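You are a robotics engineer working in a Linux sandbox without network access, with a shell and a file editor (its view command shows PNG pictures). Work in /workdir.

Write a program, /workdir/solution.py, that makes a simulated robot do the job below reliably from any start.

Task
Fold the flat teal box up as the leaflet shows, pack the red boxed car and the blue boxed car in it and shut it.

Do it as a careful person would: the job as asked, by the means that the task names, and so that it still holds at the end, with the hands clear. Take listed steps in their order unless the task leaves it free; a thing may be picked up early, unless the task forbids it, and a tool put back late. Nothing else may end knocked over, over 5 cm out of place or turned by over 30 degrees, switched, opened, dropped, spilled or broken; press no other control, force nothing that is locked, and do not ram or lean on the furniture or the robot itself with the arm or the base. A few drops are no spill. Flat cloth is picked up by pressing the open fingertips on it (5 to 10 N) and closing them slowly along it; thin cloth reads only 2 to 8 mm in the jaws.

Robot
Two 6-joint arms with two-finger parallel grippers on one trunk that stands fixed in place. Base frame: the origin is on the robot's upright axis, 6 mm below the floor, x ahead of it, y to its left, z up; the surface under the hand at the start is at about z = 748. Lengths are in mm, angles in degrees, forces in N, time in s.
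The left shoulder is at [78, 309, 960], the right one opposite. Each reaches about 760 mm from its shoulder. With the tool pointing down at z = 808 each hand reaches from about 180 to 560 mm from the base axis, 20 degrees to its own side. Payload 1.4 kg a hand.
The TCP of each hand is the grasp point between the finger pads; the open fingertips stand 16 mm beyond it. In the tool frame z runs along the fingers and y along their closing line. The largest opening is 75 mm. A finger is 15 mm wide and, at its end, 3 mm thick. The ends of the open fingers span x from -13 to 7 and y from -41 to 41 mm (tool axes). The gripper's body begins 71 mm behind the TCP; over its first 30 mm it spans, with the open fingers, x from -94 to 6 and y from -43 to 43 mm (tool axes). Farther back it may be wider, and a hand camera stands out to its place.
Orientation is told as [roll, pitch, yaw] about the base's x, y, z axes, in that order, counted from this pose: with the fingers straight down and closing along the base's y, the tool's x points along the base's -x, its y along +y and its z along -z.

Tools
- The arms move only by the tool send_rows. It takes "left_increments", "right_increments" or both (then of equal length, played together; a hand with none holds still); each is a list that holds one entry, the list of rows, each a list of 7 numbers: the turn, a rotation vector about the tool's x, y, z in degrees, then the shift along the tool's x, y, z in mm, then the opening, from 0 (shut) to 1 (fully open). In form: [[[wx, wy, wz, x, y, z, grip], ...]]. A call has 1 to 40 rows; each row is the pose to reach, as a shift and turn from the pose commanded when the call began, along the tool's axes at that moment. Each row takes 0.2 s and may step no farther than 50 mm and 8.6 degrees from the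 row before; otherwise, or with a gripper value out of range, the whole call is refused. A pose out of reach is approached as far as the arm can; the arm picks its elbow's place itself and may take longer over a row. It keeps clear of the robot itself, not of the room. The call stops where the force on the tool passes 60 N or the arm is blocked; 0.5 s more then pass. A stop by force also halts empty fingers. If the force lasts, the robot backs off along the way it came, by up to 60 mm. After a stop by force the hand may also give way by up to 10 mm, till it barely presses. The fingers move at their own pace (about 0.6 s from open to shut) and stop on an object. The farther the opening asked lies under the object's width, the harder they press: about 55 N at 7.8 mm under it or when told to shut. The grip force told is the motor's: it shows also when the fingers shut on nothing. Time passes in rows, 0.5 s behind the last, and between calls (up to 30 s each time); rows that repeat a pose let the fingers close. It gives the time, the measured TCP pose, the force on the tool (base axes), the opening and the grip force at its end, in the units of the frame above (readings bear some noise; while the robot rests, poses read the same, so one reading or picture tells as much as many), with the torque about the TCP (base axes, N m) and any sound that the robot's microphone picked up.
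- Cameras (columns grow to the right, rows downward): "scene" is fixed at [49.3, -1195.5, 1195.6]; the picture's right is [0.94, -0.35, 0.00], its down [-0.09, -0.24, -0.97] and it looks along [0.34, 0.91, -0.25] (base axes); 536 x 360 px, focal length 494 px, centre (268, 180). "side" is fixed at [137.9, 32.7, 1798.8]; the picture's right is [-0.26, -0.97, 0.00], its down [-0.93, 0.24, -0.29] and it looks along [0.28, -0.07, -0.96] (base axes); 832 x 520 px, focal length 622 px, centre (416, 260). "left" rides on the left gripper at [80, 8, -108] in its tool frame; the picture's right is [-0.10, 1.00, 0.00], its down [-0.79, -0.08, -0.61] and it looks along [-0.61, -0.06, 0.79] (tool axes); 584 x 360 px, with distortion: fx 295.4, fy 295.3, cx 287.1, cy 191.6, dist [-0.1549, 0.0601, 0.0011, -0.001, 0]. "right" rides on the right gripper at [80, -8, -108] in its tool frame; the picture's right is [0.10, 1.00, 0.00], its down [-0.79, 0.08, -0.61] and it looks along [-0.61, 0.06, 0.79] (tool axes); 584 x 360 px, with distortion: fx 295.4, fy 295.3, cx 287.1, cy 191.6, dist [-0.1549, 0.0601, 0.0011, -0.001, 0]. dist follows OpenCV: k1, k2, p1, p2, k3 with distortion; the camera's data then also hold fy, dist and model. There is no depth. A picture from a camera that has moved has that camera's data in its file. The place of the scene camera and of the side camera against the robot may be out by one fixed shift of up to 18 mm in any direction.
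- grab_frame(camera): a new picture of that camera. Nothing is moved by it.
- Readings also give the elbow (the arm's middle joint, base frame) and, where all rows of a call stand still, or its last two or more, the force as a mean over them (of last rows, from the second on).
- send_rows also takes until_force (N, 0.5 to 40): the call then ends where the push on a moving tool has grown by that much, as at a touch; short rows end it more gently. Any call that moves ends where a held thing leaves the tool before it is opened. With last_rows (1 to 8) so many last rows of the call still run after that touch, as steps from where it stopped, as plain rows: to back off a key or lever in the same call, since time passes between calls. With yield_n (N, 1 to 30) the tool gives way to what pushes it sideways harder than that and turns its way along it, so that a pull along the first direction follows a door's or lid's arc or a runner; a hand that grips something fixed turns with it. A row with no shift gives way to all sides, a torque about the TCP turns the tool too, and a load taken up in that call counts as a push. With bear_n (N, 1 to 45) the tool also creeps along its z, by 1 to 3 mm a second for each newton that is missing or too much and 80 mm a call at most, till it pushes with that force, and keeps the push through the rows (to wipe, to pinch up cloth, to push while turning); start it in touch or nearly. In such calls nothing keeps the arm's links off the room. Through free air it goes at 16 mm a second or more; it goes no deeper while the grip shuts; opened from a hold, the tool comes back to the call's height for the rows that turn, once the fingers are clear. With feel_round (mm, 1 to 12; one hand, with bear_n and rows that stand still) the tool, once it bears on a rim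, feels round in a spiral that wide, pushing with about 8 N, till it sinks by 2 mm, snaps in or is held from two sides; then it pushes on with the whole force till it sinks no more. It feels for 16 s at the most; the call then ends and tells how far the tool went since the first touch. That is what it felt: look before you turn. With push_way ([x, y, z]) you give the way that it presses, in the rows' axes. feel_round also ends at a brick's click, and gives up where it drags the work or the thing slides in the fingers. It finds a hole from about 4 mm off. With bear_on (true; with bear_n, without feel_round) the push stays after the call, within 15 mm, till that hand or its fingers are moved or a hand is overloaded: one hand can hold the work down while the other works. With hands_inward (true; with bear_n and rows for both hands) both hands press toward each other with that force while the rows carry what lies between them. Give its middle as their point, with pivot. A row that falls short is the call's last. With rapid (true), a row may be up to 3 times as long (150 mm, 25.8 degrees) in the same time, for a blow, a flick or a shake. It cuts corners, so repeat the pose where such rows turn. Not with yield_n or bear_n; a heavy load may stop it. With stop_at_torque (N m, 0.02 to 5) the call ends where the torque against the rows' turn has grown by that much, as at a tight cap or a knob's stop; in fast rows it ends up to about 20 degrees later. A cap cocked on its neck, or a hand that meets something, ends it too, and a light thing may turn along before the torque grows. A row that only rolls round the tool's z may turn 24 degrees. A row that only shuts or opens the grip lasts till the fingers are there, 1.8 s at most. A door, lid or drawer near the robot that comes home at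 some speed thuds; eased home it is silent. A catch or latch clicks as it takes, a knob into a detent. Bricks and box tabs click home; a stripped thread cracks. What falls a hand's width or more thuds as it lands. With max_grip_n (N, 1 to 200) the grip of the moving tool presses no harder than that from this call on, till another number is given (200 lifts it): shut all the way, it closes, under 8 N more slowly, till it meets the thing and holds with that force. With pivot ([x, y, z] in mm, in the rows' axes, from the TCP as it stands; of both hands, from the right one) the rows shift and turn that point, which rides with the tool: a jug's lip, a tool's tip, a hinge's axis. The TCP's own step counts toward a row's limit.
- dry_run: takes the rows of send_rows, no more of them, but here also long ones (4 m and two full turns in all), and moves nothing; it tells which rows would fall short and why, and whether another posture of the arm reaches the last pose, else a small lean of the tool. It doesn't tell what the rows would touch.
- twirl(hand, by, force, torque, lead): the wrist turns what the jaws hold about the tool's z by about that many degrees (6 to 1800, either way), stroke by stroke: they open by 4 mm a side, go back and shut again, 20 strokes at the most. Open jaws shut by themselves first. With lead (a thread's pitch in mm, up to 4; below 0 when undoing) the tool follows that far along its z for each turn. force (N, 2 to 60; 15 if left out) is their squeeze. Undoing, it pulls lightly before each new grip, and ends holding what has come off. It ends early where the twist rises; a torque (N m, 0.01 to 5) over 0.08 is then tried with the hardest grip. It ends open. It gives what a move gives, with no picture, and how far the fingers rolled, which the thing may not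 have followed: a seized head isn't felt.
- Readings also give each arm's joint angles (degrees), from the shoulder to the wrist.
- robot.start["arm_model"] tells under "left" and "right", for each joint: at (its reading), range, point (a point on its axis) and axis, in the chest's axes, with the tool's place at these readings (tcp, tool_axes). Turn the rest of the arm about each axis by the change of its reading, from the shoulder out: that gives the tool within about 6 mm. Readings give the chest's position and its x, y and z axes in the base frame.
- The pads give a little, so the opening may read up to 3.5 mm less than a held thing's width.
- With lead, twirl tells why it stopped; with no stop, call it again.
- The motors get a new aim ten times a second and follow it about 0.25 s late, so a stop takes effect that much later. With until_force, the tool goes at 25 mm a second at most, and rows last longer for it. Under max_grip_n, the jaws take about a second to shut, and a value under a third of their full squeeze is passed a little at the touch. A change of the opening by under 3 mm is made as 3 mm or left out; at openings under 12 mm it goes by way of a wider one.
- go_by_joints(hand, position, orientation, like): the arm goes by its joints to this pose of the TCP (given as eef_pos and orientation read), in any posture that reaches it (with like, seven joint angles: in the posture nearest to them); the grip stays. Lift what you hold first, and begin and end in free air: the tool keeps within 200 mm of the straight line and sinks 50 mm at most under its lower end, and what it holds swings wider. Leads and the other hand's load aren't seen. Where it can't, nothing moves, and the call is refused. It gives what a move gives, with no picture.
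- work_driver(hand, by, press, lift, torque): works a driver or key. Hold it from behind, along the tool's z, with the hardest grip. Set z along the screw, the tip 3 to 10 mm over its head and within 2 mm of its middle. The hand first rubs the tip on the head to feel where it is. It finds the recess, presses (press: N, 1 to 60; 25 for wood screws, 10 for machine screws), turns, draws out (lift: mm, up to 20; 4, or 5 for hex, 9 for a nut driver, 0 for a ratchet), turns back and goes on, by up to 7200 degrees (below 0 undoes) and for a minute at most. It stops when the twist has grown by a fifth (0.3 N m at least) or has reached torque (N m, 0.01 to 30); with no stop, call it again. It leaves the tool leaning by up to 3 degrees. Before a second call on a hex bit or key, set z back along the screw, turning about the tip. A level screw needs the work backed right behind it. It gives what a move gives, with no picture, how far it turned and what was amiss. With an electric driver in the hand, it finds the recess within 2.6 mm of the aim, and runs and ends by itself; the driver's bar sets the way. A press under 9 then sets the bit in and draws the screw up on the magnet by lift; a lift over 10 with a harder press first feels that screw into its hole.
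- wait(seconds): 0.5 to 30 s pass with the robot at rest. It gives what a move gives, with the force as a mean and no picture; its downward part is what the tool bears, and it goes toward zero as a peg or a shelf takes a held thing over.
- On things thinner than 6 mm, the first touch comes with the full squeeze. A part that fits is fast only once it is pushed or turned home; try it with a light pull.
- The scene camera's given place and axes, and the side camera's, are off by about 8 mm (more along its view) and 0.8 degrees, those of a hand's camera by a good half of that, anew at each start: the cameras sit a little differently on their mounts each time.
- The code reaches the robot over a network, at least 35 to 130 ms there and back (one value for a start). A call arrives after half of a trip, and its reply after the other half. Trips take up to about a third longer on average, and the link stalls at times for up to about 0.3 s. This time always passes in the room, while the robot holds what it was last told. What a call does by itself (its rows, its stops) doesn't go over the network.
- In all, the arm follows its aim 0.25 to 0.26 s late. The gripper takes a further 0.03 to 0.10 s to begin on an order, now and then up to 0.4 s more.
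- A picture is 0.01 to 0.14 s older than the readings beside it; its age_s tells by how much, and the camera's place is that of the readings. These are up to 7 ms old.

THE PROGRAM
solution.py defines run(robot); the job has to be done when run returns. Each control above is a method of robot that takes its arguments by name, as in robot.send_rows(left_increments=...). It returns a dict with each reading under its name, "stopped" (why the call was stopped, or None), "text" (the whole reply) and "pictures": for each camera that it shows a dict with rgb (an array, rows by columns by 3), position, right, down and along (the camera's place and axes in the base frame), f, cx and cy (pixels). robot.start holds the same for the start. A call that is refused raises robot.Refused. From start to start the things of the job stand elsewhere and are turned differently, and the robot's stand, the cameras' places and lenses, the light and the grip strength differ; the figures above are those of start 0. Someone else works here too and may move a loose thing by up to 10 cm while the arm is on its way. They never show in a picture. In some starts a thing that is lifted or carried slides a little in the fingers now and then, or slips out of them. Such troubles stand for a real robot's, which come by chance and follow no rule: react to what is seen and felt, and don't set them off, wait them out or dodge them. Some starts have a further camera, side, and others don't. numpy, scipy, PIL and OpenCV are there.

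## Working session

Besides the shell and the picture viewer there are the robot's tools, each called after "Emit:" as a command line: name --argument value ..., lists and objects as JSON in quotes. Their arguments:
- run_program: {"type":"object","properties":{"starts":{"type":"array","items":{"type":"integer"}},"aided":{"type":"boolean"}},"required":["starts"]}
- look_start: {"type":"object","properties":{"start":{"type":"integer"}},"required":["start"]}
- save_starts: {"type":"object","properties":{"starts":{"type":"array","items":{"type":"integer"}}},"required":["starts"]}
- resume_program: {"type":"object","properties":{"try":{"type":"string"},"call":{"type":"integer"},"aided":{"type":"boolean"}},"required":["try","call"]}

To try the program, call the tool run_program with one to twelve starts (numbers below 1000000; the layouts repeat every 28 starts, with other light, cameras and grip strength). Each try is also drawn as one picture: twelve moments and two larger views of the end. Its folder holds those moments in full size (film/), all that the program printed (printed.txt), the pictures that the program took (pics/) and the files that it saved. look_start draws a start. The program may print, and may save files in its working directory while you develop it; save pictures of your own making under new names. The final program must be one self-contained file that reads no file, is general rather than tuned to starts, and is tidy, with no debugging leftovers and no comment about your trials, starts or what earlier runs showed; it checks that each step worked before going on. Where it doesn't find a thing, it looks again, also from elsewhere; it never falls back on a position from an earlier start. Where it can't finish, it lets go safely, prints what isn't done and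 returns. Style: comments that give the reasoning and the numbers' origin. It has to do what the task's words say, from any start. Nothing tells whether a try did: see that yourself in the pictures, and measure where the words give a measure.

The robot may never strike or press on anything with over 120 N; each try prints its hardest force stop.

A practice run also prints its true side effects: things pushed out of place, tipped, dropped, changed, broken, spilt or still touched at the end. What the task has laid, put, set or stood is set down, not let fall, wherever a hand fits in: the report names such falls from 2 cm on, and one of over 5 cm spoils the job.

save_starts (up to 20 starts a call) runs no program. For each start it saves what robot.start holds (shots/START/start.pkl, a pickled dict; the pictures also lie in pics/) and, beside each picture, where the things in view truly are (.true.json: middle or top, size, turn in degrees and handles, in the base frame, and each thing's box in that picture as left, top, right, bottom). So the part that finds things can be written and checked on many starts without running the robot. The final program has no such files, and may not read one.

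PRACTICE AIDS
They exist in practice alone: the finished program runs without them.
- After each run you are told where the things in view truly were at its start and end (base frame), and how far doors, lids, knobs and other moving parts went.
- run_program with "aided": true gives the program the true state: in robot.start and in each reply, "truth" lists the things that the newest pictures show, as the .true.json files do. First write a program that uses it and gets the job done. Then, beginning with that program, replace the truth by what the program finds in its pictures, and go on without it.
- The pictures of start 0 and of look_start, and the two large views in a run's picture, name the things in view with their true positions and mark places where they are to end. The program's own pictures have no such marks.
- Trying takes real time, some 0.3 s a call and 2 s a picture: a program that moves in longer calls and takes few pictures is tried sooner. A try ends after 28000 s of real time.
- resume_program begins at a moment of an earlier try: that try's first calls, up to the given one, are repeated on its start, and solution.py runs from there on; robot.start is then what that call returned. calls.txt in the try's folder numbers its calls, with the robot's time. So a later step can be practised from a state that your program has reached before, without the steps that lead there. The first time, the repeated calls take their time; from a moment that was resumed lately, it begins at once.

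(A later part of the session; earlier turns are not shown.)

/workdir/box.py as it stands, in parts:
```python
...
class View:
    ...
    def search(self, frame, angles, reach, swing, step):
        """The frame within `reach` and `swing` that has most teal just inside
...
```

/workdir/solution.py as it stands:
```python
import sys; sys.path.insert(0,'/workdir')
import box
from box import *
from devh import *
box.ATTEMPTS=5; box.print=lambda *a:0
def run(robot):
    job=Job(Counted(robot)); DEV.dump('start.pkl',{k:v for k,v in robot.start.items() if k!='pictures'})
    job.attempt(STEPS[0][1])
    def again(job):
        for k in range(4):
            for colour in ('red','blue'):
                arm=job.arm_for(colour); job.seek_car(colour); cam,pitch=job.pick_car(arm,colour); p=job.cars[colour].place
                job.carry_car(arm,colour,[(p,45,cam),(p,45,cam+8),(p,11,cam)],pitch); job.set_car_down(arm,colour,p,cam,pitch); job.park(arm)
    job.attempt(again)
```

```bash
cd /workdir && for r in 088 089 090 091 092 093 094 095 096 097 098 099 100 101; do for d in runs/${r}_*; do echo "== $d"; head -c 1500 $d/printed.txt; done; done 2>/dev/null | head -250
```

```text
== runs/088_start16
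L 1 38.1/2.6/2.2s 38.4/1.3/2.2s 37.2/4.9/2.1s 37.2/4.5/2.3s 37.2/5.1/2.3s 36.9/4.3/2.4s
L 2 36.6/4.6/2.4s 35.6/5.3/2.4s 36.3/2.8/2.3s 31.6/14.9/2.9s['heard: crack'] 24.5/17.4/3.5s 23.9/5.1/3.2s
L 3 23.9/5.3/3.1s 24.2/2.8/3.2s 23.9/4.4/3.2s 23.9/5.5/3.2s 23.9/5.5/3.2s 22.6/3.6/3.5s
L 4 22.0/3.9/3.8s 22.0/5.8/3.4s 22.0/5.9/3.4s 20.5/4.4/3.9s 19.5/5.1/3.9s 18.9/5.8/3.9s
39.0 38.8/0.0/1.3s
38.5 38.8/0.0/1.4s
38.0 37.8/0.1/1.4s
37.5 37.8/0.0/1.2s
37.0 36.9/0.1/1.2s
36.5 36.9/0.1/1.3s
36.0 35.6/0.1/1.3s
35.5 35.6/0.1/1.4s
35.0 34.7/0.1/1.4s
34.5 34.7/0.1/1.6s
34.0 33.8/0.0/1.1s
33.5 33.8/0.1/1.3s
33.0 32.9/0.1/1.4s
32.5 32.9/0.0/1.4s
32.0 31.9/0.1/1.4s
31.5 31.9/0.0/1.4s
31.0 30.7/0.1/1.3s
30.5 30.7/0.1/1.3s
30.0 29.8/0.1/1.3s
29.5 29.8/0.1/1.4s
== runs/089_start16
41 40.9/0.0/1.0s 40.9/0.0/0.9s 40.9/0.1/0.9s
40 39.7/0.1/1.0s 39.7/0.0/1.0s 39.7/0.1/1.0s
39 38.8/0.4/1.1s 38.8/0.4/1.1s 39.1/0.1/1.2s
38 37.8/0.1/1.6s['heard: crack'] 37.8/0.1/0.9s 37.8/0.1/1.1s
== runs/090_start25
41 41.0/0.1/1.0s 41.0/0.0/1.0s 41.0/0.1/1.0s
40 40.1/0.1/1.2s 40.1/0.1/1.0s 40.1/0.1/1.2s
39 39.0/0.1/1.2s 39.0/0.0/1.0s 39.0/0.1/1.2s
38 38.0/0.0/1.3s 38.0/0.0/1.2s 38.0/0.0/1.3s
37 37.0/0.0/1.2s 37.0/0.1/1.3s 37.0/0.1/1.2s
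36 36.3/1.3/1.2s 36.3/1.3/1.0s 36.5/0.1/5.8s
35 34.4/7.2/1.1s['stopped in row 2 (right hand): the held thing left the tool; the commanded pose is now the measured one'] 35.5/0.4/5.8s 34.0/8.0/1.5s
34 34.6/2.9/1.3s 34.4/4.9/1.2s 33.4/8.1/1.1s['stopped in row 2 (right hand): the held thing left the tool; the commanded pose is now the measured one']
33 33.1/0.0/1.7s['heard: crack', 'stopped in row 2 (right hand): the held thing left the tool; the commanded pose is now the measured one'] 33.1/0.1/1.2s 33.1/0.1/1.2s
== runs/091_start20
41 40.7/0.0/1.0s 40.7/0.0/0.9s 40.7/0.1/1.0s
40 39.5/0.1/1.0s 39.5/0.1/0.9s 39.5/0.1/1.0s
39 38.8/0.1/0.9s 38.8/0.1/1.1s 38.8/0.1/1.2s
38 37.6/0.0/1.0s 37.6/0.0/1.1s 37.6/0.1/1.2s
37 36.9/2.8/1.2s 37.2/0.3/1.1s 37.2/0.4/5.7s
36 36.1/0.0/1.6s['heard: crack', 'stopped in row 2 (left hand): the held thing left the tool; the commanded pose is now the measured one'] 36.1/0.1/1.2s 36.1/0.1/1.2s
== runs/092_start16
74.7/0.1/0.9s 43.7/0.0/2.6s 74.7/0.0/0.9s
Traceback (most recent call last):
  File "solution.py", line 16, in run
    print(course(44,8))
          ~~~~~~^^^^^^
  File "solution.py", line 12, in course
    out=[r]+[robot.grab_frame(camera='scene') for _ in range(n)]; t[0]=out[-1]['t']
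                                                                       ~~~~~~~^^^^^
KeyError: 't'
== runs/093_start16
64.8/0.1/1.2s 60.8/0.1/0.8s 59.8/0.0/1.3s 58.9/0.0/1.2s 54.9/0.1/0.8s 54.9/0.1/1.3s 54.9/0.0/0.7s 54.9/0.1/0.8s 50.8/0.0/1.3s 50.8/0.0/0.7s 47.7/0.1/1.3s 46.8/0.2/1.2s
40   42.8/0.0/1.3s > 39.7/0.1/1.0s   43.7/0.0/1.0s > 40.9/0.1/0.9s   43.7/0.1/1.3s > 40.9/0.0/0.9s
39   43.7/0.0/0.8s > 39.7/0.2/1.2s   42.8/0.1/0.7s > 39.7/0.0/1.0s   42.8/0.1/1.2s > 38.8/0.5/1.0s
38   41.9/0.1/1.3s > 38.4/2.2/0.9s   42.2/0.0/1.3s > 38.4/0.1/1.5s['heard: crack', 'stopped in row 2 (left hand): the held thing left the tool; the commanded pose is now the measured one']   42.5/0.0/1.3s > 36.3/0.0/1.1s
== runs/094_start16
taken dict_keys(['stopped', 'text', 'taken', 'pictures'])
{'stopped': None, 'text': 'every row is in reach', 'every row is in reach': '', 'pictures': {}}
50 49.9/0.1/1.3s 49.9/0.0/0.8s 49.9/0.1/1.3s 49.9/0.0/1.3s
40 40.0/0.0/0.8s 40.0/0.1/1.2s 40.0/0.1/1.3s 40.0/0.1/1.3s
30 29.8/0.1/1.2s 29.4/0.0/0.8s 30.4/0.1/1.3s 30.7/0.0/1.2s
25 25.1/0.1/1.3s 24.8/0.0/1.3s 24.8/0.1/1.3s 25.1/0.0/1.3s
20 20.5/0.0/1.3s 19.8/0.0/1.3s 19.8/0.0/1.2s 20.5/0.1/1.2s
17 17.4/0.0/1.3s 16.7/0.0/0.8s 16.7/0.0/1.2s 17.1/0.1/1.3s
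15 14.9/0.1/0.8s 14.6/0.0/1.2s 15.2/0.0/1.3s 14.6/0.1/1.3s
13 12.7/0.0/1.2s 12.4/0.0/1.3s 12.4/0.0/1.3s 12.7/0.0/1.2s
small 49.6/0.1/1.0s (49, '49.6/0.0/0.8s') (48, '49.6/0.1/0.7s') (47, '46.8/0.1/1.3s') (46, '46.8/0.0/0.7s') (44, '43.7/0.0/0.8s') (42, '43.7/0.0/0.7s') (40, '39.7/0.0/0.8s') (37, '36.6/0.1/1.3s') (34, '33.8/0.1/1.3s') (31, '30.7/0.1/0.8s') (27, '26.7/0.2/1.2s') (23, '22.6/0.0/1.3s')
1 66.0/0.1/0.8s 57.4/0.0/1.2s 66.0/0.0/0.8s 66.0/0.1/0.8s 62.9/0.0/0.8s 53.9/0.0/1.5s
2 62.9/0.2/1.0s 60.1/0.0/1.1s 61.7/0.1/1.0s 62.9/0.1/0.9s 62.9/0.0/0.9s 63.2/0.1/1.0s
3 60.1/0.0/1.2s 60.1/0.1/1.2s 60.1/0.0/1.2s 60.1/0.0/1.1s 60.1/0.0/1.2s 57.0/0.0/1.5s
4 54.2/0.2/1.5s 57.0/0.1/1.4s 53.9/0.0/1.5s 57.0/0.0/1.3s 57.4/0.1/1.4s 57.0/0.0/1.4s
5 53.9/0.1/1.6s 53.9/0.1/1.5s 54.2/0.1/1.5s 53.9/0.0/1.5s 48.0/0.0/1.9s 53.9/0.0/1.6s
6 51.1/0.1/1.7s 49.0/0.0/1.8s 48.0/0.1/2.0s 51.1/0.1/1.8s 51.1/0.0/1.8s 48.0/0.0/1.8s
1 66.0/0.1/0.8s 62.9/0.1/0.9s 66.0/0.1/0.8s 63.2/0.0/0.9s 57.0/0.0/1.4s 57== runs/095_start16
40 45.9/0.1/0.9s 42.8/0.0/0.8s 39.7/0.1/1.2s 39.7/0.1/1.1s 39.7/0.0/1.1s
39 45.0/0.1/0.7s 41.9/0.1/1.3s 38.8/0.7/1.3s 38.8/0.7/1.0s 38.8/0.4/1.0s
39 45.0/0.0/1.4s 41.9/0.1/0.8s 39.1/0.9/1.3s 39.1/0.4/1.0s 39.1/0.7/1.0s
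39 45.0/0.0/1.0s 41.9/0.0/0.8s 39.1/0.1/1.3s 39.1/0.2/1.0s 39.1/0.0/1.1s
38 44.0/0.1/0.9s 40.9/0.0/0.8s 38.1/0.2/1.3sCRACK 38.1/0.2/1.0s 38.1/0.1/1.1s
== runs/096_start20
40 45.6/0.1/0.9s 42.6/0.0/0.8s 39.5/0.0/1.3s 39.5/0.1/1.0s 39.5/0.1/1.1s
39 44.5/0.0/0.9s 41.4/0.1/1.3s 38.8/0.0/0.8s 38.8/0.1/1.0s 38.8/0.0/1.1s
38 43.7/0.0/1.0s 40.7/0.0/1.2s 37.6/0.0/0.8s 37.6/0.0/1.1s 37.6/0.1/1.0s
37 42.6/0.0/1.0s 39.5/0.1/1.3s 36.9/2.8/1.2s 36.9/2.6/1.1s 36.9/2.2/1.0s
37 42.9/0.0/1.0s 39.9/0.0/1.3s 37.2/1.0/1.3s 37.2/1.1/1.0s 37.2/1.4/1.1s
37 43.3/0.0/0.9s 40.3/0.0/0.8s 37.2/0.6/1.3s 37.2/0.2/1.0s 37.2/0.7/1.1s
36 42.2/0.1/0.9s 39.1/0.0/0.8s 36.1/0.1/1.5sCRACKLEFT 36.1/0.0/1.1s 36.1/0.1/1.0s
== runs/097_start16
40 45.9/0.0/0.7s 41.9/0.0/0.8s 41.9/0.1/1.0s 41.9/0.0/1.1s
39 45.0/0.1/1.3s 38.8/0.6/0.9s 38.8/1.0/1.1s 38.8/0.5/1.0s
39 45.0/0.2/1.2s 38.8/0.5/0.9s 38.8/0.7/1.1s 38.8/0.3/1.0s
39 45.0/0.0/0.8s 38.4/2.2/1.5s 38.4/2.0/1.1s 38.4/2.4/1.0s
39 45.3/0.0/0.9s 38.8/0.7/0.8s 38.8/1.7/1.0s 38.8/1.1/1.1s
38 43.7/0.1/1.0s 38.1/3.0/1.1sLEFT 38.1/2.6/1.1s 38.1/3.1/1.0s
38 44.0/0.1/1.0s 36.9/5.7/0.7s 36.6/5.3/1.1s 36.6/4.6/1.0s
38 43.7/0.0/0.8s 37.8/0.3/0.9s 37.8/0.7/1.1s 37.8/0.4/1.0s
38 43.7/0.0/0.8s 37.8/0.8/0.9s 37.8/0.4/1.1s 37.8/0.8/1.0s
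37 42.8/0.1/1.0s 36.6/0.0/1.5sCRACK 36.6/0.1/1.0s 36.6/0.1/1.1s
44.6/0.0/1.1s 28.5/8.8/1.7s 28.5/8.5/1.1s
44.6/0.1/0.9s 27.9/8.7/2.2s 27.9/8.1/1.0s
45.0/0.1/1.0s 27.6/8.7/2.0s 27.6/8.1/1.0s
44.6/0.0/1.0s 27.9/6.9/1.9s 27.9/6.5/1.1s
== runs/098_start20
40 45.6/0.1/0.8s 39.5/0.0/0.9s 39.5/0.0/1.1s 39.5/0.0/1.0s
39 44.8/0.1/0.8s 40.7/0.1/1.0s 40.7/0.0/1.0s 40.7/0.0/1.1s
38 43.7/0.0/1.2s 37.6/0.1/0.8s 37.6/0.1/1.1s 37.6/0.1/1.0s
37 42.6/0.0/1.0s 36.9/3.0/0.9s 36.9/3.2/1.1s 36.9/2.6/1.1s
37 42.9/0.0/0.9s 37.2/1.1/0.9s 37.2/1.6/1.0s 37.2/1.1/1.1s
37 43.3/0.1/1.0s 37.2/0.5/0.9s 37.2/0.2/1.1s 37.2/0.3/1.0s
37 43.3/0.1/0.8s 37.2/0.4/1.0s 37.2/0.6/1.0s 37.2/0.7/1.1s
36 42.2/0.1/0.9s 36.5/22.6/0.8s 36.1/0.0/1.1sCRACK 36.1/0.1/1.0s
45.2/0.1/1.0s 33.1/12.0/2.1s 33.1/11.8/1.0s
44.8/0.1/1.0s 33.1/11.4/2.0s 33.1/11.5/1.1s
44.8/0.1/1.0s 33.1/7.3/1.5s 33.1/7.0/1.1s
45.2/0.0/0.9s 32.7/13.1/1.6s 32.7/13.4/1.1s
== runs/099_start20
50 49.8 36.5/13.7/1.3s 36.5/7.7/1.0s | 49.8 36.5/9.8/1.2s 36.5/9.7/1.1s | 50.5 36.5/7.0/1.3s 36.5/7.3/1.1s | 49.8 36.5/10.7/1.3s 36.5/10.7/1.0s |
49 49.4 36.9/2.6/1.0s 36.5/7.5/1.1s | 48.6 36.5/12.8/1.3s 36.5/7.5/1.0s | 48.6 38.8/0.1/0.8s 36.5/7.4/1.1s | 48.6 36.5/13.3/1.3s 36.5/7.8/1.0s |
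48 47.5 37.6/0.0/0.8s 36.9/6.1/1.1s | 47.9 36.9/6.1/1.3s 36.9/5.6/1.0s | 47.9 37.6/0.1/0.7s 36.5/9.7/1.1s | 48.3 36.1/11.0/1.5s 36.5/7.4/1.0s |
47 46.7 36.5/22.7/1.2s 36.5/7.1/1.1s | 46.7 37.6/0.1/0.8s 36.5/9.9/1.0s | 47.5 36.5/22.6/1.2s 36.5/7.1/1.1s | 46.7 36.1/20.2/1.3s 36.9/6.8/1.1s |
46 45.6 36.5/5.9/1.3s 36.5/7.4/1.1s | 45.6 36.9/6.4/0.8s 36.9/6.2/1.0s | 45.6 36.1/21.7/1.2s 36.5/7.7/1.1s | 45.6 36.9/10.6/0.8s 36.5/7.5/1.1s |
45 44.5 36.9/6.9/1.3s 36.9/6.5/1.0s | 44.8 36.9/5.8/0.8s 36.9/6.1/1.1s | 44.8 36.5/10.2/1.3s 36.5/10.3/1.0s | 45.2 36.1/21.4/1.3s 36.5/7.8/1.1s |
44 43.7 36.5/10.9/0.8s 36.5/7.2/1.0s | 43.7 36.5/10.3/1.2s 36.5/10.0/1.1s | 44.5 36.9/7.5/0.8s 36.5/6.9/1.0s | 43.7 36.5/9.7/1.2s 36.5/9.7/1.1s |
43 43.3 36.5/11.4/0.8s 36.5/7.2/1.0s | 42.6 36.5/7.0/1.3s 36.5/7.5/1.0s | 42.6 36.5/13.3/0.8s 36.5/6.9/1.1s | 42.6 36.5/6.7/1.3s 36.5/7.2/1.0s |
42 41.4 36.9/6.5/1.2s 36.9/6.1/1.1s | 41.8 36.9/6.1/1.3s 36.9/5.8/1.0s | 41.8 36.5/10.0/1.2s 36.5/9.7/1.1s | 42.6 36.5/13.7/1.3s 36.5/7.1/1.0s |
41 40.7 36.5/6.3/1.3s 36.5/6.6/1.0s | 40.7 36.5/10.0/0.8s 36.5/10.3/1.0s | 41.4 36.5/6.6/1.3s 36.5/6.9/1.0s | 40.7 36.5/10.4/0.8s 36.5/10.1/1.1s |
40 40.3 36.5/7.1/1.3s 36.5/7.3/1.0s | 39.5 36== runs/100_start16
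== runs/101_start25
```

```bash
cd /workdir && cat > w_grip3.py <<'EOF'
import re,random,pickle
def run(robot):
    hand='left' if robot.start['left_eef_pos'][2]<800 else 'right'
    t=[robot.start['t']]
    def fmt(r):
        dt=r['t']-t[0]; t[0]=r['t']
        return r[hand+'_grip_width'],r[hand+'_finger_force'],round(dt,1),('C' if 'crack' in r['text'] else '')+('L' if 'held thing' in r['text'] else '')
    def jaws(w,n=1,**k): return fmt(robot.send_rows(**{hand+'_increments':[[[0,0,0,0,0,0,w/75]]*n]},**k))
    s=lambda a:f'{a[0]}/{a[1]}{a[3]}'+(f'({a[2]}s)' if a[2]>1.6 else '')
    for rep in range(10):
        L=3 if rep<5 else 4
        jaws(66,max_grip_n=200); out=[f'L{L}']
        for o in range(42,28,-1):
            a=jaws(o+6); b=jaws(o+3); c=jaws(o,1,max_grip_n=L)
            if c[1]>0.3 or c[3] or abs(c[0]-o)>0.6: out.append(f'{o}: {s(a)} {s(b)} {s(c)} |')
            if c[1]>=3: break
        out+=[s(jaws(o,5)),s(jaws(o,5))]
        print(*out)
EOF
cp w_grip3.py solution.py
```

```text
(no output)
```

Emit:
resume_program --try "087_start20" --call 22

```text
start 20: the program ran to its end; ended at 406 s after 324 calls; force stops 0; side effects: boxed car broken; boxed car is still touched; picture: runs/103_start20/film.png
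truly, at the start (base frame, mm): flat teal box middle [401.0, -14.0, 742.0], turned -98.0 degrees; boxed car middle [461.0, 234.0, 756.0], turned 92.0 degrees; flat teal box inside top [403.0, -14.0, 744.0], turned -98.0 degrees; boxed car middle [426.0, -188.0, 756.0], turned 161.0 degrees; battery cover middle [338.0, 420.0, 754.0], turned -94.0 degrees; block battery middle [344.0, 499.0, 751.0], turned -94.0 degrees; square mast middle [480.0, 450.0, 826.0], turned -94.0 degrees; flat teal box right front ear middle [296.0, -99.0, 742.0], turned to -0.0 degrees (shut 90.0, open 0.0); knurled top nut middle [339.0, 575.0, 752.0], turned 176.0 degrees; flat teal box right side middle [388.0, -112.0, 742.0], turned to 0.0 degrees (shut 90.0, open 0.0); flat teal box front wall middle [311.0, -2.0, 742.0], turned to -0.0 degrees (shut 90.0, open 0.0); flat teal box wall top middle [287.0, 2.0, 742.0], turned to -0.0 degrees (shut 90.0, open 0.0); flat teal box inner wall middle [262.0, 5.0, 742.0], turned to 0.0 degrees (shut 90.0, open 0.0); white lamp pod middle [342.0, 665.0, 753.0], turned -94.0 degrees; crank pulley middle [334.0, -342.0, 749.0], turned -94.0 degrees; flat teal box right back ear middle [477.0, -124.0, 742.0], turned to 0.0 degrees (shut 90.0, open 0.0)
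truly, at the end (base frame, mm): flat teal box middle [401.0, -14.0, 742.0], turned -98.0 degrees; boxed car middle [462.0, 234.0, 756.0], turned 92.0 degrees; flat teal box inside top [403.0, -14.0, 744.0], turned -98.0 degrees; boxed car middle [426.0, -188.0, 756.0], turned 161.0 degrees; flat teal box left side middle [415.0, 83.0, 742.0], turned to 0.0 degrees (shut 90.0, open 0.0); flat teal box left back ear middle [504.0, 70.0, 742.0], turned to 0.0 degrees (shut 90.0, open 0.0); flat teal box left front ear middle [323.0, 96.0, 742.0], turned to -0.0 degrees (shut 90.0, open 0.0); square mast middle [480.0, 450.0, 826.0], turned -94.0 degrees; battery cover middle [338.0, 420.0, 754.0], turned -94.0 degrees; crank pulley middle [334.0, -342.0, 749.0], turned -94.0 degrees; flat teal box left lid wing middle [591.0, 48.0, 742.0], turned to 0.0 degrees (shut 90.0, open 0.0); carburetor middle [324.0, -421.0, 753.0], turned -94.0 degrees; intake manifold middle [444.0, -350.0, 753.0], turned -94.0 degrees; flat teal box back wall middle [491.0, -27.0, 742.0], turned to -0.0 degrees (shut 90.0, open 0.0); flat teal box right front ear middle [296.0, -99.0, 742.0], turned to -0.0 degrees (shut 90.0, open 0.0); flat teal box right side middle [388.0, -112.0, 742.0], turned to 0.0 degrees (shut 90.0, open 0.0)
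truly, parts that move: flat teal box right front ear turns from 90 (shut) to 0 (open) degrees: -0 at the start, -0 to -0 on the way, -0 at the end; flat teal box right side turns from 90 (shut) to 0 (open) degrees: 0 at the start, 0 to 0 on the way, 0 at the end; flat teal box front wall turns from 90 (shut) to 0 (open) degrees: -0 at the start, -0 to -0 on the way, -0 at the end; flat teal box wall top turns from 90 (shut) to 0 (open) degrees: -0 at the start, -0 to -0 on the way, -0 at the end; flat teal box inner wall turns from 90 (shut) to 0 (open) degrees: 0 at the start, 0 to 0 on the way, 0 at the end; flat teal box right back ear turns from 90 (shut) to 0 (open) degrees: 0 at the start, 0 to 0 on the way, 0 at the end; flat teal box left side turns from 90 (shut) to 0 (open) degrees: 0 at the start, 0 to 0 on the way, 0 at the end; flat teal box left back ear turns from 90 (shut) to 0 (open) degrees: 0 at the start, 0 to 0 on the way, 0 at the end
L3 42: 47.5/0.1 44.5/0.0 41.4/0.0 | 41: 46.7/0.0 42.6/0.0 39.5/0.1 | 40: 45.6/0.1 41.4/0.0 38.8/0.0 | 38: 43.7/0.2 39.5/0.1 36.9/2.4 | 37: 42.9/0.0 39.9/0.0 37.2/1.1 | 36: 42.2/0.1 38.4/0.1 32.3/34.8CL | 36.5/0.1 36.5/0.1
L3 35: 41.4/0.0 37.2/0.1 34.2/0.1 | 34: 40.3/0.0 36.5/0.1 33.1/4.9 | 33.1/4.8 33.1/4.5
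L3 38: 44.1/0.0 41.0/0.0 37.2/0.0 | 34: 40.3/0.0 37.2/0.0 33.4/1.7 | 33: 39.5/0.0 35.3/0.2 33.1/3.9 | 33.1/4.5 33.1/3.9
L3 42: 48.3/0.1 45.2/0.1 41.0/0.1 | 37: 43.3/0.0 40.3/0.1 36.1/0.1 | 35: 41.0/0.0 37.2/0.0 34.2/0.2 | 33: 39.1/0.1 35.3/0.0 33.1/5.1 | 33.1/5.7 33.1/5.1
L3 39: 45.2/0.1 41.0/0.0 38.0/0.0 | 37: 42.9/0.0 39.1/0.1 36.1/0.0 | 35: 41.0/0.1 38.0/0.0 34.2/0.1 | 34: 40.3/0.2 36.1/0.1 33.4/1.3 | 33: 39.5/0.1 36.5/0.1 32.7/12.2 | 32.7/12.3 32.7/12.1
L4 42: 47.9/0.1 44.8/0.0 40.7/0.1 | 41: 46.7/0.2 42.6/0.1 39.5/0.2 | 39: 44.8/0.0 40.7/0.1 37.6/0.0 | 38: 43.7/0.0 40.7/0.1 36.9/0.1 | 37: 42.6/0.0 38.8/0.0 35.7/0.2 | 36: 41.8/0.1 38.8/0.1 34.6/0.0 | 35: 40.7/0.1 37.6/0.0 33.8/0.0 | 33: 38.8/0.0 34.6/0.1 33.1/7.4 | 33.1/7.5 33.1/7.1
L4 36: 42.2/0.0 38.0/0.0 35.0/0.0 | 34: 39.9/0.0 36.1/0.0 33.4/2.2 | 33: 39.5/0.1 35.3/0.1 33.1/4.2 | 33.1/4.4 33.1/4.8
L4 41: 47.1/0.1 43.3/0.0 40.3/0.0 | 38: 44.1/0.1 41.0/0.1 37.2/0.1 | 36: 42.2/0.2 39.1/0.1 35.3/0.1 | 35: 41.0/0.0 38.4/0.0 34.2/0.0 | 33: 39.1/0.0 36.1/0.2 33.4/1.6 | 32: 38.4/0.1 35.3/0.1 33.1/4.3 | 33.1/4.2 33.1/4.2
L4 40: 46.4/0.0 42.2/0.2 38.4/0.1 | 36: 42.2/0.1 38.4/0.1 35.3/0.1 | 33: 39.1/0.1 36.1/0.1 33.4/2.1 | 32: 38.4/0.0 35.3/0.1 33.1/3.9 | 33.1/4.9 33.1/3.9
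L4 41: 47.1/0.1 43.3/0.1 40.3/0.1 | 39: 45.2/0.0 42.2/0.1 38.4/0.1 | 38: 44.1/0.1 41.0/0.0 37.2/0.1 | 37: 43.3/0.2 39.1/0.1 36.1/0.1 | 36: 42.2/0.1 38.4/0.2 35.3/0.0 | 35: 41.0/0.0 37.2/0.1 33.4/1.5 | 34: 40.7/0.1 37.6/0.1 33.4/0.5 | 33: 38.8/0.1 35.7/0.1 33.1/3.8 | 33.1/3.2 33.1/3.9
```

Emit:
resume_program --try "087_start16" --call 22

```text
start 16: the program ran to its end; ended at 332 s after 264 calls; force stops 0; side effects: boxed car broken; boxed car is still touched; picture: runs/104_start16/film.png
truly, at the start (base frame, mm): flat teal box middle [316.0, -48.0, 736.0], turned -104.0 degrees; boxed car middle [474.0, 129.0, 747.0], turned -169.0 degrees; flat teal box inside top [318.0, -48.0, 737.0], turned -104.0 degrees; boxed car middle [332.0, -304.0, 747.0], turned 126.0 degrees; flat teal box right back ear middle [380.0, -164.0, 736.0], turned to 0.0 degrees (shut 90.0, open 0.0); flat teal box right side middle [293.0, -143.0, 736.0], turned to 0.0 degrees (shut 90.0, open 0.0); square mast middle [415.0, 353.0, 821.0], turned -94.0 degrees; flat teal box right lid wing middle [469.0, -176.0, 736.0], turned to 0.0 degrees (shut 90.0, open 0.0); flat teal box back wall middle [404.0, -69.0, 736.0], turned to -0.0 degrees (shut 90.0, open 0.0); block battery middle [278.0, 402.0, 745.0], turned -94.0 degrees; flat teal box right front ear middle [203.0, -121.0, 736.0], turned to -0.0 degrees (shut 90.0, open 0.0); knurled top nut middle [273.0, 477.0, 746.0], turned 176.0 degrees; flat teal box lid middle [487.0, -90.0, 736.0], turned to -0.0 degrees (shut 90.0, open 0.0); battery cover middle [273.0, 322.0, 747.0], turned -94.0 degrees; flat teal box front wall middle [228.0, -27.0, 736.0], turned to -0.0 degrees (shut 90.0, open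 0.0); white lamp pod middle [275.0, 568.0, 746.0], turned -94.0 degrees
truly, at the end (base frame, mm): flat teal box middle [316.0, -48.0, 736.0], turned -104.0 degrees; boxed car middle [474.0, 128.0, 747.0], turned -168.0 degrees; flat teal box inside top [318.0, -48.0, 737.0], turned -104.0 degrees; boxed car middle [332.0, -304.0, 747.0], turned 126.0 degrees; flat teal box left back ear middle [427.0, 26.0, 736.0], turned to 0.0 degrees (shut 90.0, open 0.0); flat teal box left lid wing middle [511.0, -5.0, 736.0], turned to 0.0 degrees (shut 90.0, open 0.0); flat teal box left side middle [339.0, 47.0, 736.0], turned to 0.0 degrees (shut 90.0, open 0.0); flat teal box back wall middle [404.0, -69.0, 736.0], turned to -0.0 degrees (shut 90.0, open 0.0); flat teal box lid middle [487.0, -90.0, 736.0], turned to -0.0 degrees (shut 90.0, open 0.0); flat teal box left front ear middle [249.0, 69.0, 736.0], turned to -0.0 degrees (shut 90.0, open 0.0); square mast middle [415.0, 353.0, 821.0], turned -94.0 degrees; flat teal box right back ear middle [380.0, -164.0, 736.0], turned to 0.0 degrees (shut 90.0, open 0.0); flat teal box right side middle [293.0, -143.0, 736.0], turned to 0.0 degrees (shut 90.0, open 0.0); flat teal box lid flap middle [566.0, -109.0, 736.0], turned to 0.0 degrees (shut 90.0, open 0.0); battery cover middle [273.0, 322.0, 747.0], turned -94.0 degrees; crank pulley middle [273.0, -439.0, 743.0], turned -94.0 degrees
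truly, parts that move: flat teal box right back ear turns from 90 (shut) to 0 (open) degrees: 0 at the start, 0 to 0 on the way, 0 at the end; flat teal box right side turns from 90 (shut) to 0 (open) degrees: 0 at the start, 0 to 0 on the way, 0 at the end; flat teal box right lid wing turns from 90 (shut) to 0 (open) degrees: 0 at the start, 0 to 0 on the way, 0 at the end; flat teal box back wall turns from 90 (shut) to 0 (open) degrees: -0 at the start, -0 to -0 on the way, -0 at the end; flat teal box right front ear turns from 90 (shut) to 0 (open) degrees: -0 at the start, -0 to -0 on the way, -0 at the end; flat teal box lid turns from 90 (shut) to 0 (open) degrees: -0 at the start, -0 to -0 on the way, -0 at the end; flat teal box front wall turns from 90 (shut) to 0 (open) degrees: -0 at the start, -0 to -0 on the way, -0 at the end; flat teal box left back ear turns from 90 (shut) to 0 (open) degrees: 0 at the start, 0 to 0 on the way, 0 at the end
L3 41: 46.8/0.1 42.8/0.1 39.7/0.0 | 40: 45.9/0.0 41.9/0.1 38.8/0.6 | 39: 45.0/0.2 41.9/0.0 39.1/0.8 | 38: 44.0/0.1 40.0/0.0 36.9/4.8 | 36.9/5.1 36.9/5.1
L3 41: 46.8/0.0 43.7/0.1 39.7/0.1 | 40: 45.9/0.1 41.9/0.1 38.8/0.1 | 38: 43.7/0.0 39.7/0.0 37.2/2.0 | 37: 43.1/0.1 40.3/0.1 34.7/6.3CL | 37.5/0.1 37.5/0.1
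L3 40: 45.6/0.0 42.5/0.1 39.4/0.0 | 39: 44.6/0.1 40.6/0.0 37.5/0.1 | 37: 42.5/0.1 38.4/0.1 38.1/0.1 | 36: 41.9/0.1 39.1/0.0 35.3/1.5 | 35: 41.2/0.0 38.4/0.0 35.0/3.7 | 35.0/2.8 35.0/3.2
L3 41: 46.8/0.1 44.0/0.1 40.0/0.0 | 40: 45.9/0.0 41.9/0.0 38.8/0.2 | 38: 44.0/0.1 40.9/0.1 36.9/0.1 | 35: 40.9/0.1 37.8/0.0 35.3/2.0L | 34: 40.3/0.1 37.2/0.1 34.7/3.6 | 34.7/3.8 34.7/3.8
L3 41: 46.8/0.0 42.8/0.1 39.7/0.1 | 40: 45.9/0.1 41.9/0.0 38.8/0.0 | 39: 45.0/0.1 40.9/0.1 37.8/0.1 | 35: 40.9/0.0 37.8/0.0 35.3/2.2L | 34: 40.3/0.1 37.2/0.0 34.7/4.1 | 34.7/3.8 34.7/4.2
L4 41: 46.8/0.1 42.8/0.1 39.7/0.0 | 35: 40.9/0.1 37.8/0.1 34.7/4.8 | 34.7/4.7 34.7/4.8
L4 41: 46.8/0.1 42.8/0.0 39.7/0.0 | 36: 41.9/0.1 37.8/0.0 35.0/2.3 | 35: 41.2/0.1 38.1/0.0 34.7/4.0 | 34.7/4.3 34.7/3.7
L4 35: 40.9/0.0 36.9/0.1 34.7/4.4 | 34.7/5.4 34.7/4.9
L4 42: 47.7/0.0 44.6/0.1 40.6/0.0 | 38: 43.7/0.1 39.7/0.1 36.6/0.1 | 36: 41.5/0.1 38.8/0.0 35.0/2.4 | 35: 41.2/0.1 38.1/0.0 34.7/4.0 | 34.7/3.7 34.7/3.8
L4 39: 45.0/0.0 41.9/0.1 37.8/0.0 | 38: 43.7/0.1 39.7/0.0 36.9/0.0 | 36: 41.9/0.0 38.8/0.1 35.6/0.5 | 35: 40.9/0.1 37.8/0.0 35.0/1.9L | 34: 40.0/0.1 37.2/0.1 34.7/3.9 | 34.7/4.3 34.7/4.4
```

```bash
cd /workdir && cat > w_grip3.py <<'EOF'
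import re,random,pickle
def run(robot):
    hand='left' if robot.start['left_eef_pos'][2]<800 else 'right'
    t=[robot.start['t']]
    def fmt(r):
        dt=r['t']-t[0]; t[0]=r['t']
        return r[hand+'_grip_width'],r[hand+'_finger_force'],round(dt,1),('C' if 'crack' in r['text'] else '')+('L' if 'held thing' in r['text'] else '')
    def jaws(w,n=1,**k): return fmt(robot.send_rows(**{hand+'_increments':[[[0,0,0,0,0,0,w/75]]*n]},**k))
    s=lambda a:f'{a[0]}/{a[1]}{a[3]}'+(f'({a[2]}s)' if a[2]>1.6 else '')
    for rep in range(10):
        jaws(66,max_grip_n=200); out=[]
        for o in range(40,28,-1):
            a=jaws(o+7); c=jaws(o+0.49)
            if c[1]>0.3 or c[3] or abs(c[0]-o)>0.6 or c[2]>1.6: out.append(f'{o}: {s(a)} {s(c)} |')
            if c[1]>=3: break
        out+=[s(jaws(o+0.49,5)),s(jaws(o+0.49,5))]
        print(*out)
EOF
cp w_grip3.py solution.py
```

```text
(no output)
```

Emit:
resume_program --try "087_start20" --call 22

```text
start 20: the program ran to its end; ended at 201 s after 138 calls; force stops 0; side effects: boxed car is still touched; picture: runs/105_start20/film.png
truly, at the start (base frame, mm): flat teal box middle [401.0, -14.0, 742.0], turned -98.0 degrees; boxed car middle [461.0, 234.0, 756.0], turned 92.0 degrees; flat teal box inside top [403.0, -14.0, 744.0], turned -98.0 degrees; boxed car middle [426.0, -188.0, 756.0], turned 161.0 degrees; battery cover middle [338.0, 420.0, 754.0], turned -94.0 degrees; block battery middle [344.0, 499.0, 751.0], turned -94.0 degrees; square mast middle [480.0, 450.0, 826.0], turned -94.0 degrees; flat teal box right front ear middle [296.0, -99.0, 742.0], turned to -0.0 degrees (shut 90.0, open 0.0); knurled top nut middle [339.0, 575.0, 752.0], turned 176.0 degrees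; flat teal box right side middle [388.0, -112.0, 742.0], turned to 0.0 degrees (shut 90.0, open 0.0); flat teal box front wall middle [311.0, -2.0, 742.0], turned to -0.0 degrees (shut 90.0, open 0.0); flat teal box wall top middle [287.0, 2.0, 742.0], turned to -0.0 degrees (shut 90.0, open 0.0); flat teal box inner wall middle [262.0, 5.0, 742.0], turned to 0.0 degrees (shut 90.0, open 0.0); white lamp pod middle [342.0, 665.0, 753.0], turned -94.0 degrees; crank pulley middle [334.0, -342.0, 749.0], turned -94.0 degrees; flat teal box right back ear middle [477.0, -124.0, 742.0], turned to 0.0 degrees (shut 90.0, open 0.0)
truly, at the end (base frame, mm): flat teal box middle [401.0, -14.0, 742.0], turned -98.0 degrees; boxed car middle [462.0, 234.0, 756.0], turned 92.0 degrees; flat teal box inside top [403.0, -14.0, 744.0], turned -98.0 degrees; boxed car middle [426.0, -188.0, 756.0], turned 161.0 degrees; flat teal box left side middle [415.0, 83.0, 742.0], turned to 0.0 degrees (shut 90.0, open 0.0); flat teal box left back ear middle [504.0, 70.0, 742.0], turned to 0.0 degrees (shut 90.0, open 0.0); flat teal box left front ear middle [323.0, 96.0, 742.0], turned to -0.0 degrees (shut 90.0, open 0.0); square mast middle [480.0, 450.0, 826.0], turned -94.0 degrees; battery cover middle [338.0, 420.0, 754.0], turned -94.0 degrees; crank pulley middle [334.0, -342.0, 749.0], turned -94.0 degrees; flat teal box left lid wing middle [591.0, 48.0, 742.0], turned to 0.0 degrees (shut 90.0, open 0.0); carburetor middle [324.0, -421.0, 753.0], turned -94.0 degrees; intake manifold middle [444.0, -350.0, 753.0], turned -94.0 degrees; flat teal box back wall middle [491.0, -27.0, 742.0], turned to -0.0 degrees (shut 90.0, open 0.0); flat teal box right front ear middle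 [296.0, -99.0, 742.0], turned to -0.0 degrees (shut 90.0, open 0.0); flat teal box right side middle [388.0, -112.0, 742.0], turned to 0.0 degrees (shut 90.0, open 0.0)
truly, parts that move: flat teal box right front ear turns from 90 (shut) to 0 (open) degrees: -0 at the start, -0 to -0 on the way, -0 at the end; flat teal box right side turns from 90 (shut) to 0 (open) degrees: 0 at the start, 0 to 0 on the way, 0 at the end; flat teal box front wall turns from 90 (shut) to 0 (open) degrees: -0 at the start, -0 to -0 on the way, -0 at the end; flat teal box wall top turns from 90 (shut) to 0 (open) degrees: -0 at the start, -0 to -0 on the way, -0 at the end; flat teal box inner wall turns from 90 (shut) to 0 (open) degrees: 0 at the start, 0 to 0 on the way, 0 at the end; flat teal box right back ear turns from 90 (shut) to 0 (open) degrees: 0 at the start, 0 to 0 on the way, 0 at the end; flat teal box left side turns from 90 (shut) to 0 (open) degrees: 0 at the start, 0 to 0 on the way, 0 at the end; flat teal box left back ear turns from 90 (shut) to 0 (open) degrees: 0 at the start, 0 to 0 on the way, 0 at the end
40: 46.7/0.1 40.7/0.0 | 38: 44.5/0.1 38.8/0.1 | 37: 43.7/0.2 37.6/0.1 | 36: 42.6/0.0 36.9/2.2 | 35: 42.2/0.1 36.5/8.7 | 36.5/8.7 36.5/8.0
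40: 46.4/0.0 40.7/0.1 | 37: 43.3/0.1 37.6/0.1 | 36: 42.6/0.1 36.9/2.5 | 35: 42.2/0.0 36.5/8.3 | 36.5/8.7 36.5/9.2
40: 47.5/0.1 40.7/0.2 | 37: 44.5/0.0 37.6/0.0 | 36: 42.6/0.0 36.9/3.0 | 36.9/2.4 36.9/2.9
40: 47.1/0.1 41.0/0.0 | 39: 46.0/0.2 39.9/0.0 | 37: 44.1/0.1 38.0/0.0 | 36: 42.9/0.1 36.5/12.8 | 36.5/12.7 36.5/12.5
36: 43.3/0.0 36.9/3.7 | 36.9/3.4 36.9/3.4
40: 46.7/0.0 41.0/0.1 | 39: 46.0/0.0 39.9/0.0 | 38: 44.8/0.1 38.8/0.1 | 37: 44.1/0.0 38.0/0.2 | 36: 42.9/0.0 36.5/12.2 | 36.5/12.8 36.5/12.0
36: 43.3/0.1 36.9/3.8 | 36.9/3.3 36.9/3.4
40: 46.7/0.1 41.0/0.1 | 39: 46.0/0.0 39.9/0.0 | 38: 44.8/0.0 38.8/0.0 | 37: 44.1/0.2 38.0/0.1 | 36: 42.9/0.0 36.5/12.3 | 36.5/12.0 36.5/13.3
36: 43.3/0.0 36.9/2.8 | 35: 41.8/0.0 36.5/7.9 | 36.5/7.5 36.5/8.3
40: 46.7/0.1 40.7/0.0 | 38: 44.5/0.1 38.8/0.0 | 37: 43.7/0.1 37.6/0.0 | 36: 42.6/0.1 36.9/2.3 | 35: 42.2/0.1 36.5/8.5 | 36.5/8.2 36.5/8.4
```

```bash
cd /workdir && cat > w_grip3.py <<'EOF'
import re,random,pickle
import numpy as np
def run(robot):
    hand='left' if robot.start['left_eef_pos'][2]<800 else 'right'
    t=[robot.start['t']]
    def fmt(r):
        dt=r['t']-t[0]; t[0]=r['t']
        return r[hand+'_grip_width'],r[hand+'_finger_force'],round(dt,1),('C' if 'crack' in r['text'] else '')+('L' if 'held thing' in r['text'] else '')
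    def jaws(w,n=1,**k): return fmt(robot.send_rows(**{hand+'_increments':[[[0,0,0,0,0,0,w/75]]*n]},**k))
    s=lambda a:f'{a[0]}/{a[1]}{a[3]}'+(f'({a[2]}s)' if a[2]>1.6 else '')
    def offset():
        r=[jaws(w)[0] for w in (66,61,57,53,48)]
        return np.angle(np.exp(2j*np.pi*np.array(r)).mean())/2/np.pi
    for rep in range(12):
        jaws(66,max_grip_n=200); out=[]; at=39+offset(); f=0.4 if rep<5 else 0 if rep<8 else -0.35
        for k in range(12):
            o=at-1
            a=jaws(o+7); c=jaws(o+f)
            if c[1]>0.3 or c[3] or abs(c[0]-o)>0.4 or c[2]>1.6: out.append(f'{o:.2f}: {s(a)} {s(c)} |')
            if c[1]>=6.5 or c[3]: break
            at=o+max(0,c[1]-0.1)/7
            if c[1]>4 and rep%2: at-=1
        print(f,*out)
EOF
cp w_grip3.py solution.py
```

```text
(no output)
```

Emit:
resume_program --try "087_start20" --call 22

```text
start 20: the program ran to its end; ended at 244 s after 196 calls; force stops 0; side effects: boxed car broken; boxed car is still touched; picture: runs/106_start20/film.png
truly, at the start (base frame, mm): flat teal box middle [401.0, -14.0, 742.0], turned -98.0 degrees; boxed car middle [461.0, 234.0, 756.0], turned 92.0 degrees; flat teal box inside top [403.0, -14.0, 744.0], turned -98.0 degrees; boxed car middle [426.0, -188.0, 756.0], turned 161.0 degrees; battery cover middle [338.0, 420.0, 754.0], turned -94.0 degrees; block battery middle [344.0, 499.0, 751.0], turned -94.0 degrees; square mast middle [480.0, 450.0, 826.0], turned -94.0 degrees; flat teal box right front ear middle [296.0, -99.0, 742.0], turned to -0.0 degrees (shut 90.0, open 0.0); knurled top nut middle [339.0, 575.0, 752.0], turned 176.0 degrees; flat teal box right side middle [388.0, -112.0, 742.0], turned to 0.0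 degrees (shut 90.0, open 0.0); flat teal box front wall middle [311.0, -2.0, 742.0], turned to -0.0 degrees (shut 90.0, open 0.0); flat teal box wall top middle [287.0, 2.0, 742.0], turned to -0.0 degrees (shut 90.0, open 0.0); flat teal box inner wall middle [262.0, 5.0, 742.0], turned to 0.0 degrees (shut 90.0, open 0.0); white lamp pod middle [342.0, 665.0, 753.0], turned -94.0 degrees; crank pulley middle [334.0, -342.0, 749.0], turned -94.0 degrees; flat teal box right back ear middle [477.0, -124.0, 742.0], turned to 0.0 degrees (shut 90.0, open 0.0)
truly, at the end (base frame, mm): flat teal box middle [401.0, -14.0, 742.0], turned -98.0 degrees; boxed car middle [462.0, 234.0, 756.0], turned 92.0 degrees; flat teal box inside top [403.0, -14.0, 744.0], turned -98.0 degrees; boxed car middle [426.0, -188.0, 756.0], turned 161.0 degrees; flat teal box left side middle [415.0, 83.0, 742.0], turned to 0.0 degrees (shut 90.0, open 0.0); flat teal box left back ear middle [504.0, 70.0, 742.0], turned to 0.0 degrees (shut 90.0, open 0.0); flat teal box left front ear middle [323.0, 96.0, 742.0], turned to -0.0 degrees (shut 90.0, open 0.0); square mast middle [480.0, 450.0, 826.0], turned -94.0 degrees; battery cover middle [338.0, 420.0, 754.0], turned -94.0 degrees; crank pulley middle [334.0, -342.0, 749.0], turned -94.0 degrees; flat teal box left lid wing middle [591.0, 48.0, 742.0], turned to 0.0 degrees (shut 90.0, open 0.0); carburetor middle [324.0, -421.0, 753.0], turned -94.0 degrees; intake manifold middle [444.0, -350.0, 753.0], turned -94.0 degrees; flat teal box back wall middle [491.0, -27.0, 742.0], turned to -0.0 degrees (shut 90.0, open 0.0); flat teal box right front ear middle [296.0, -99.0, 742.0], turned to -0.0 degrees (shut 90.0, open 0.0);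 flat teal box right side middle [388.0, -112.0, 742.0], turned to 0.0 degrees (shut 90.0, open 0.0)
truly, parts that move: flat teal box right front ear turns from 90 (shut) to 0 (open) degrees: -0 at the start, -0 to -0 on the way, -0 at the end; flat teal box right side turns from 90 (shut) to 0 (open) degrees: 0 at the start, 0 to 0 on the way, 0 at the end; flat teal box front wall turns from 90 (shut) to 0 (open) degrees: -0 at the start, -0 to -0 on the way, -0 at the end; flat teal box wall top turns from 90 (shut) to 0 (open) degrees: -0 at the start, -0 to -0 on the way, -0 at the end; flat teal box inner wall turns from 90 (shut) to 0 (open) degrees: 0 at the start, 0 to 0 on the way, 0 at the end; flat teal box right back ear turns from 90 (shut) to 0 (open) degrees: 0 at the start, 0 to 0 on the way, 0 at the end; flat teal box left side turns from 90 (shut) to 0 (open) degrees: 0 at the start, 0 to 0 on the way, 0 at the end; flat teal box left back ear turns from 90 (shut) to 0 (open) degrees: 0 at the start, 0 to 0 on the way, 0 at the end
0.4 36.52: 43.7/0.0 36.9/2.4 | 35.84: 42.9/0.0 36.9/4.4 | 35.46: 42.9/0.1 36.9/4.8 | 35.13: 41.8/0.1 36.9/5.5 | 34.90: 41.8/0.0 36.5/7.6 |
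0.4 36.52: 43.7/0.0 36.9/2.3 | 35.83: 42.9/0.0 36.9/4.3 | 34.43: 41.8/0.0 36.5/8.8 |
0.4 36.54: 43.3/0.0 37.6/0.1 | 35.54: 42.6/0.1 36.5/6.5 |
0.4 36.52: 43.7/0.1 36.9/2.1 | 35.80: 42.9/0.0 36.9/4.7 | 34.46: 41.8/0.0 36.5/9.8 |
0.4 36.54: 43.3/0.0 37.6/0.0 | 35.54: 42.6/0.1 36.5/6.4 | 35.44: 42.6/0.1 36.9/5.7 | 35.24: 42.6/0.1 36.9/5.2 | 34.97: 41.8/0.2 36.9/5.4 | 34.73: 41.8/0.1 36.5/10.2 |
0 36.48: 43.3/0.1 36.9/2.8 | 35.87: 42.9/0.1 36.9/4.5 | 34.50: 41.8/0.1 36.5/9.2 |
0 36.54: 43.3/0.0 36.9/2.4 | 35.87: 42.9/0.0 36.9/5.1 | 35.59: 42.9/0.1 36.9/5.5 | 35.36: 42.6/0.0 36.5/7.5 |
0 36.52: 43.7/0.1 36.9/2.4 | 35.84: 42.9/0.1 36.9/4.1 | 34.42: 41.8/0.1 36.5/9.7 |
-0.35 36.54: 43.3/0.1 32.3/33.2CL |
-0.35 33.18: 40.3/0.1 30.0/39.9 |
-0.35 31.03: 38.0/0.1 30.8/14.2 |
-0.35 30.52: 37.6/0.1 30.0/2.0L |
```

```bash
cd /workdir && for d in runs/087_* runs/081_* runs/102_*; do echo -n "${d#runs/}: "; grep -E "gripped|crack|set (red|blue)" $d/dev.txt | python3 -c "
import sys,re
for l in sys.stdin:
    if 'crack' in l: print('CRACK',end=' '); continue
    m=re.search(r'gripped \w+ \[([^]]*)\] \[[^]]*\] (\S+) (\S+)',l)
    if m: print('| c%s %s%s'%(m[1].split()[-1].rstrip('.'),m[2],m[3]),end='')
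    else:
        m=re.search(r'\] (\S+) (g\S+)',l); print('>%s%s'%(m[1],m[2]),end=' ')
"; echo; done
```

```text
087_start16: | c-0 36.0g5>36.0g5 | c0 38.8g4CRACK >34.1g6 | c-0 35.6g5>35.6g5 | c-0 32.9g6>32.9g6 
087_start19: | c0 38.2g8>38.2g8 | c-0 38.4g4>38.4g4 | c-0 38.2g7>38.2g7 | c-0 38.2g7>38.2g7 
087_start2: | c-8 37.8g7| c0 35.7g4>35.7g4 | c-0 35.6g4>35.6g4 | c-0 35.7g6>35.6g6 
087_start20: | c0 36.5g7>36.5g7 | c0 36.5g9>36.5g9 | c-0 36.5g10>36.5g10 | c-0 36.5g9>36.5g9 
087_start21: | c13 36.5g7>33.8g5 | c-0 33.4g9>33.4g8 | c-0 33.8g7>33.8g6 | c-0 33.8g7>33.8g6 
087_start22: | c0 33.6g8>33.6g8 | c-4 34.6g6>34.0g3 | c-0 33.6g9>33.6g8 | c-0 33.6g8>33.6g9 
087_start23: | c0 38.5g7>38.5g6 | c-0 38.5g6>38.5g6 | c-0 38.5g6>38.5g6 | c-0 38.5g6>38.5g6 
087_start24: | c-0 38.1g7>38.1g7 | c-0 38.1g6>38.1g7 | c-0 38.1g7>38.1g7 | c-0 38.1g7>38.1g7 
087_start25: | c0 34.0g6>34.0g6 CRACK | c-0 30.0g14>28.9g6 | c-0 33.1g7>33.1g7 | c-0 25.6g4>25.8g5 
087_start26: | c0 37.6g7>37.6g7 | c-0 37.6g7>37.6g8 | c-0 37.6g7>37.6g6 | c-0 37.6g7>37.6g6 
087_start27: | c-0 33.7g10>33.7g10 | c-0 33.9g7>33.9g7 | c-3 34.4g7>34.4g7 | c-0 33.9g7>33.9g7 
087_start7: | c-0 37.8g7>37.8g6 | c0 37.5g7>37.8g5 | c-0 37.5g7>37.8g7 | c-0 37.5g7>37.5g6 
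081_start10: | c-0 36.5g8>36.5g7 | c-0 36.5g8>36.5g10 | c-0 36.7g7>36.7g6 | c-0 36.5g8>36.5g8 
081_start11: | c0 37.2g11| c-0 37.5g8>37.5g8 | c-0 37.2g12>37.2g12 | c-0 37.4g10>37.4g10 | c-0 37.4g11>37.4g10 
081_start12: | c-0 33.8g9>33.8g10 | c-0 33.8g9>33.8g9 | c-0 33.8g10>33.8g11 | c-0 34.1g7>34.1g6 
081_start13: | c0 33.8g6>33.8g5 | c-0 33.1g12>32.8g8 | c-0 0.0g0| c-2 33.5g8>33.5g8 | c-0 32.4g11>32.4g11 
081_start16: CRACK | c-0 33.5g6>33.5g7 CRACK | c0 33.5g7>33.5g6 | c-1 33.2g6>33.2g6 | c-0 30.7g6>30.7g6 
081_start17: | c0 32.8g9>32.8g9 | c-0 32.8g10>32.8g9 | c-0 32.2g9>32.2g10 | c-0 32.5g9>32.5g10 
081_start18: | c-0 35.2g12>35.2g12 | c0 35.2g12>35.2g12 | c-0 35.2g12>35.2g12 | c-0 36.0g6>35.6g11 
081_start19: | c0 0.0g7
081_start2: | c-8 37.5g11>35.4g7 | c0 35.1g12>35.1g12 | c-0 35.1g12>35.1g13 | c-0 35.1g13>35.1g12 
081_start4: | c-0 37.6g12>37.6g12 | c1 37.6g8>37.6g9 | c-0 37.6g11>37.6g10 | c-0 37.6g11>37.6g11 
081_start7: | c-0 37.5g11>37.5g12 | c0 37.3g12>37.5g11 
081_start8: | c0 32.0g10>32.0g10 | c0 31.7g7>31.7g7 
102_start16: | c-0 37.2g5>37.2g5 | c0 37.2g4>37.2g4 | c-0 36.0g5>36.3g5 | c0 35.6g5>35.6g5 | c-0 35.3g5>35.3g6 CRACK | c0 34.7g5>34.7g5 CRACK | c-0 34.4g6>34.4g6 | c0 33.8g6>33.8g6 
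102_start25: | c0 0.0g25
102_start8: | c0 33.1g5>33.1g6 CRACK | c0 27.4g0>26.6g6 CRACK | c0 29.2g3>29.5g5 | c0 27.0g6>27.0g6 | c0 29.2g5>29.2g5 | c0 26.3g6>26.3g7 | c0 29.2g6>28.8g5 | c0 26.3g7>26.3g7 
102_start9: | c-0 32.9g6>32.9g7 | c-0 30.4g4>30.6g6 | c-0 32.9g6>32.9g6 CRACK | c-0 29.7g7>29.7g7 CRACK | c-0 29.0g0>28.5g4 | c-0 29.2g4>29.2g5 | c-0 28.3g6>28.3g6 | c-0 29.2g3>29.2g3 
```

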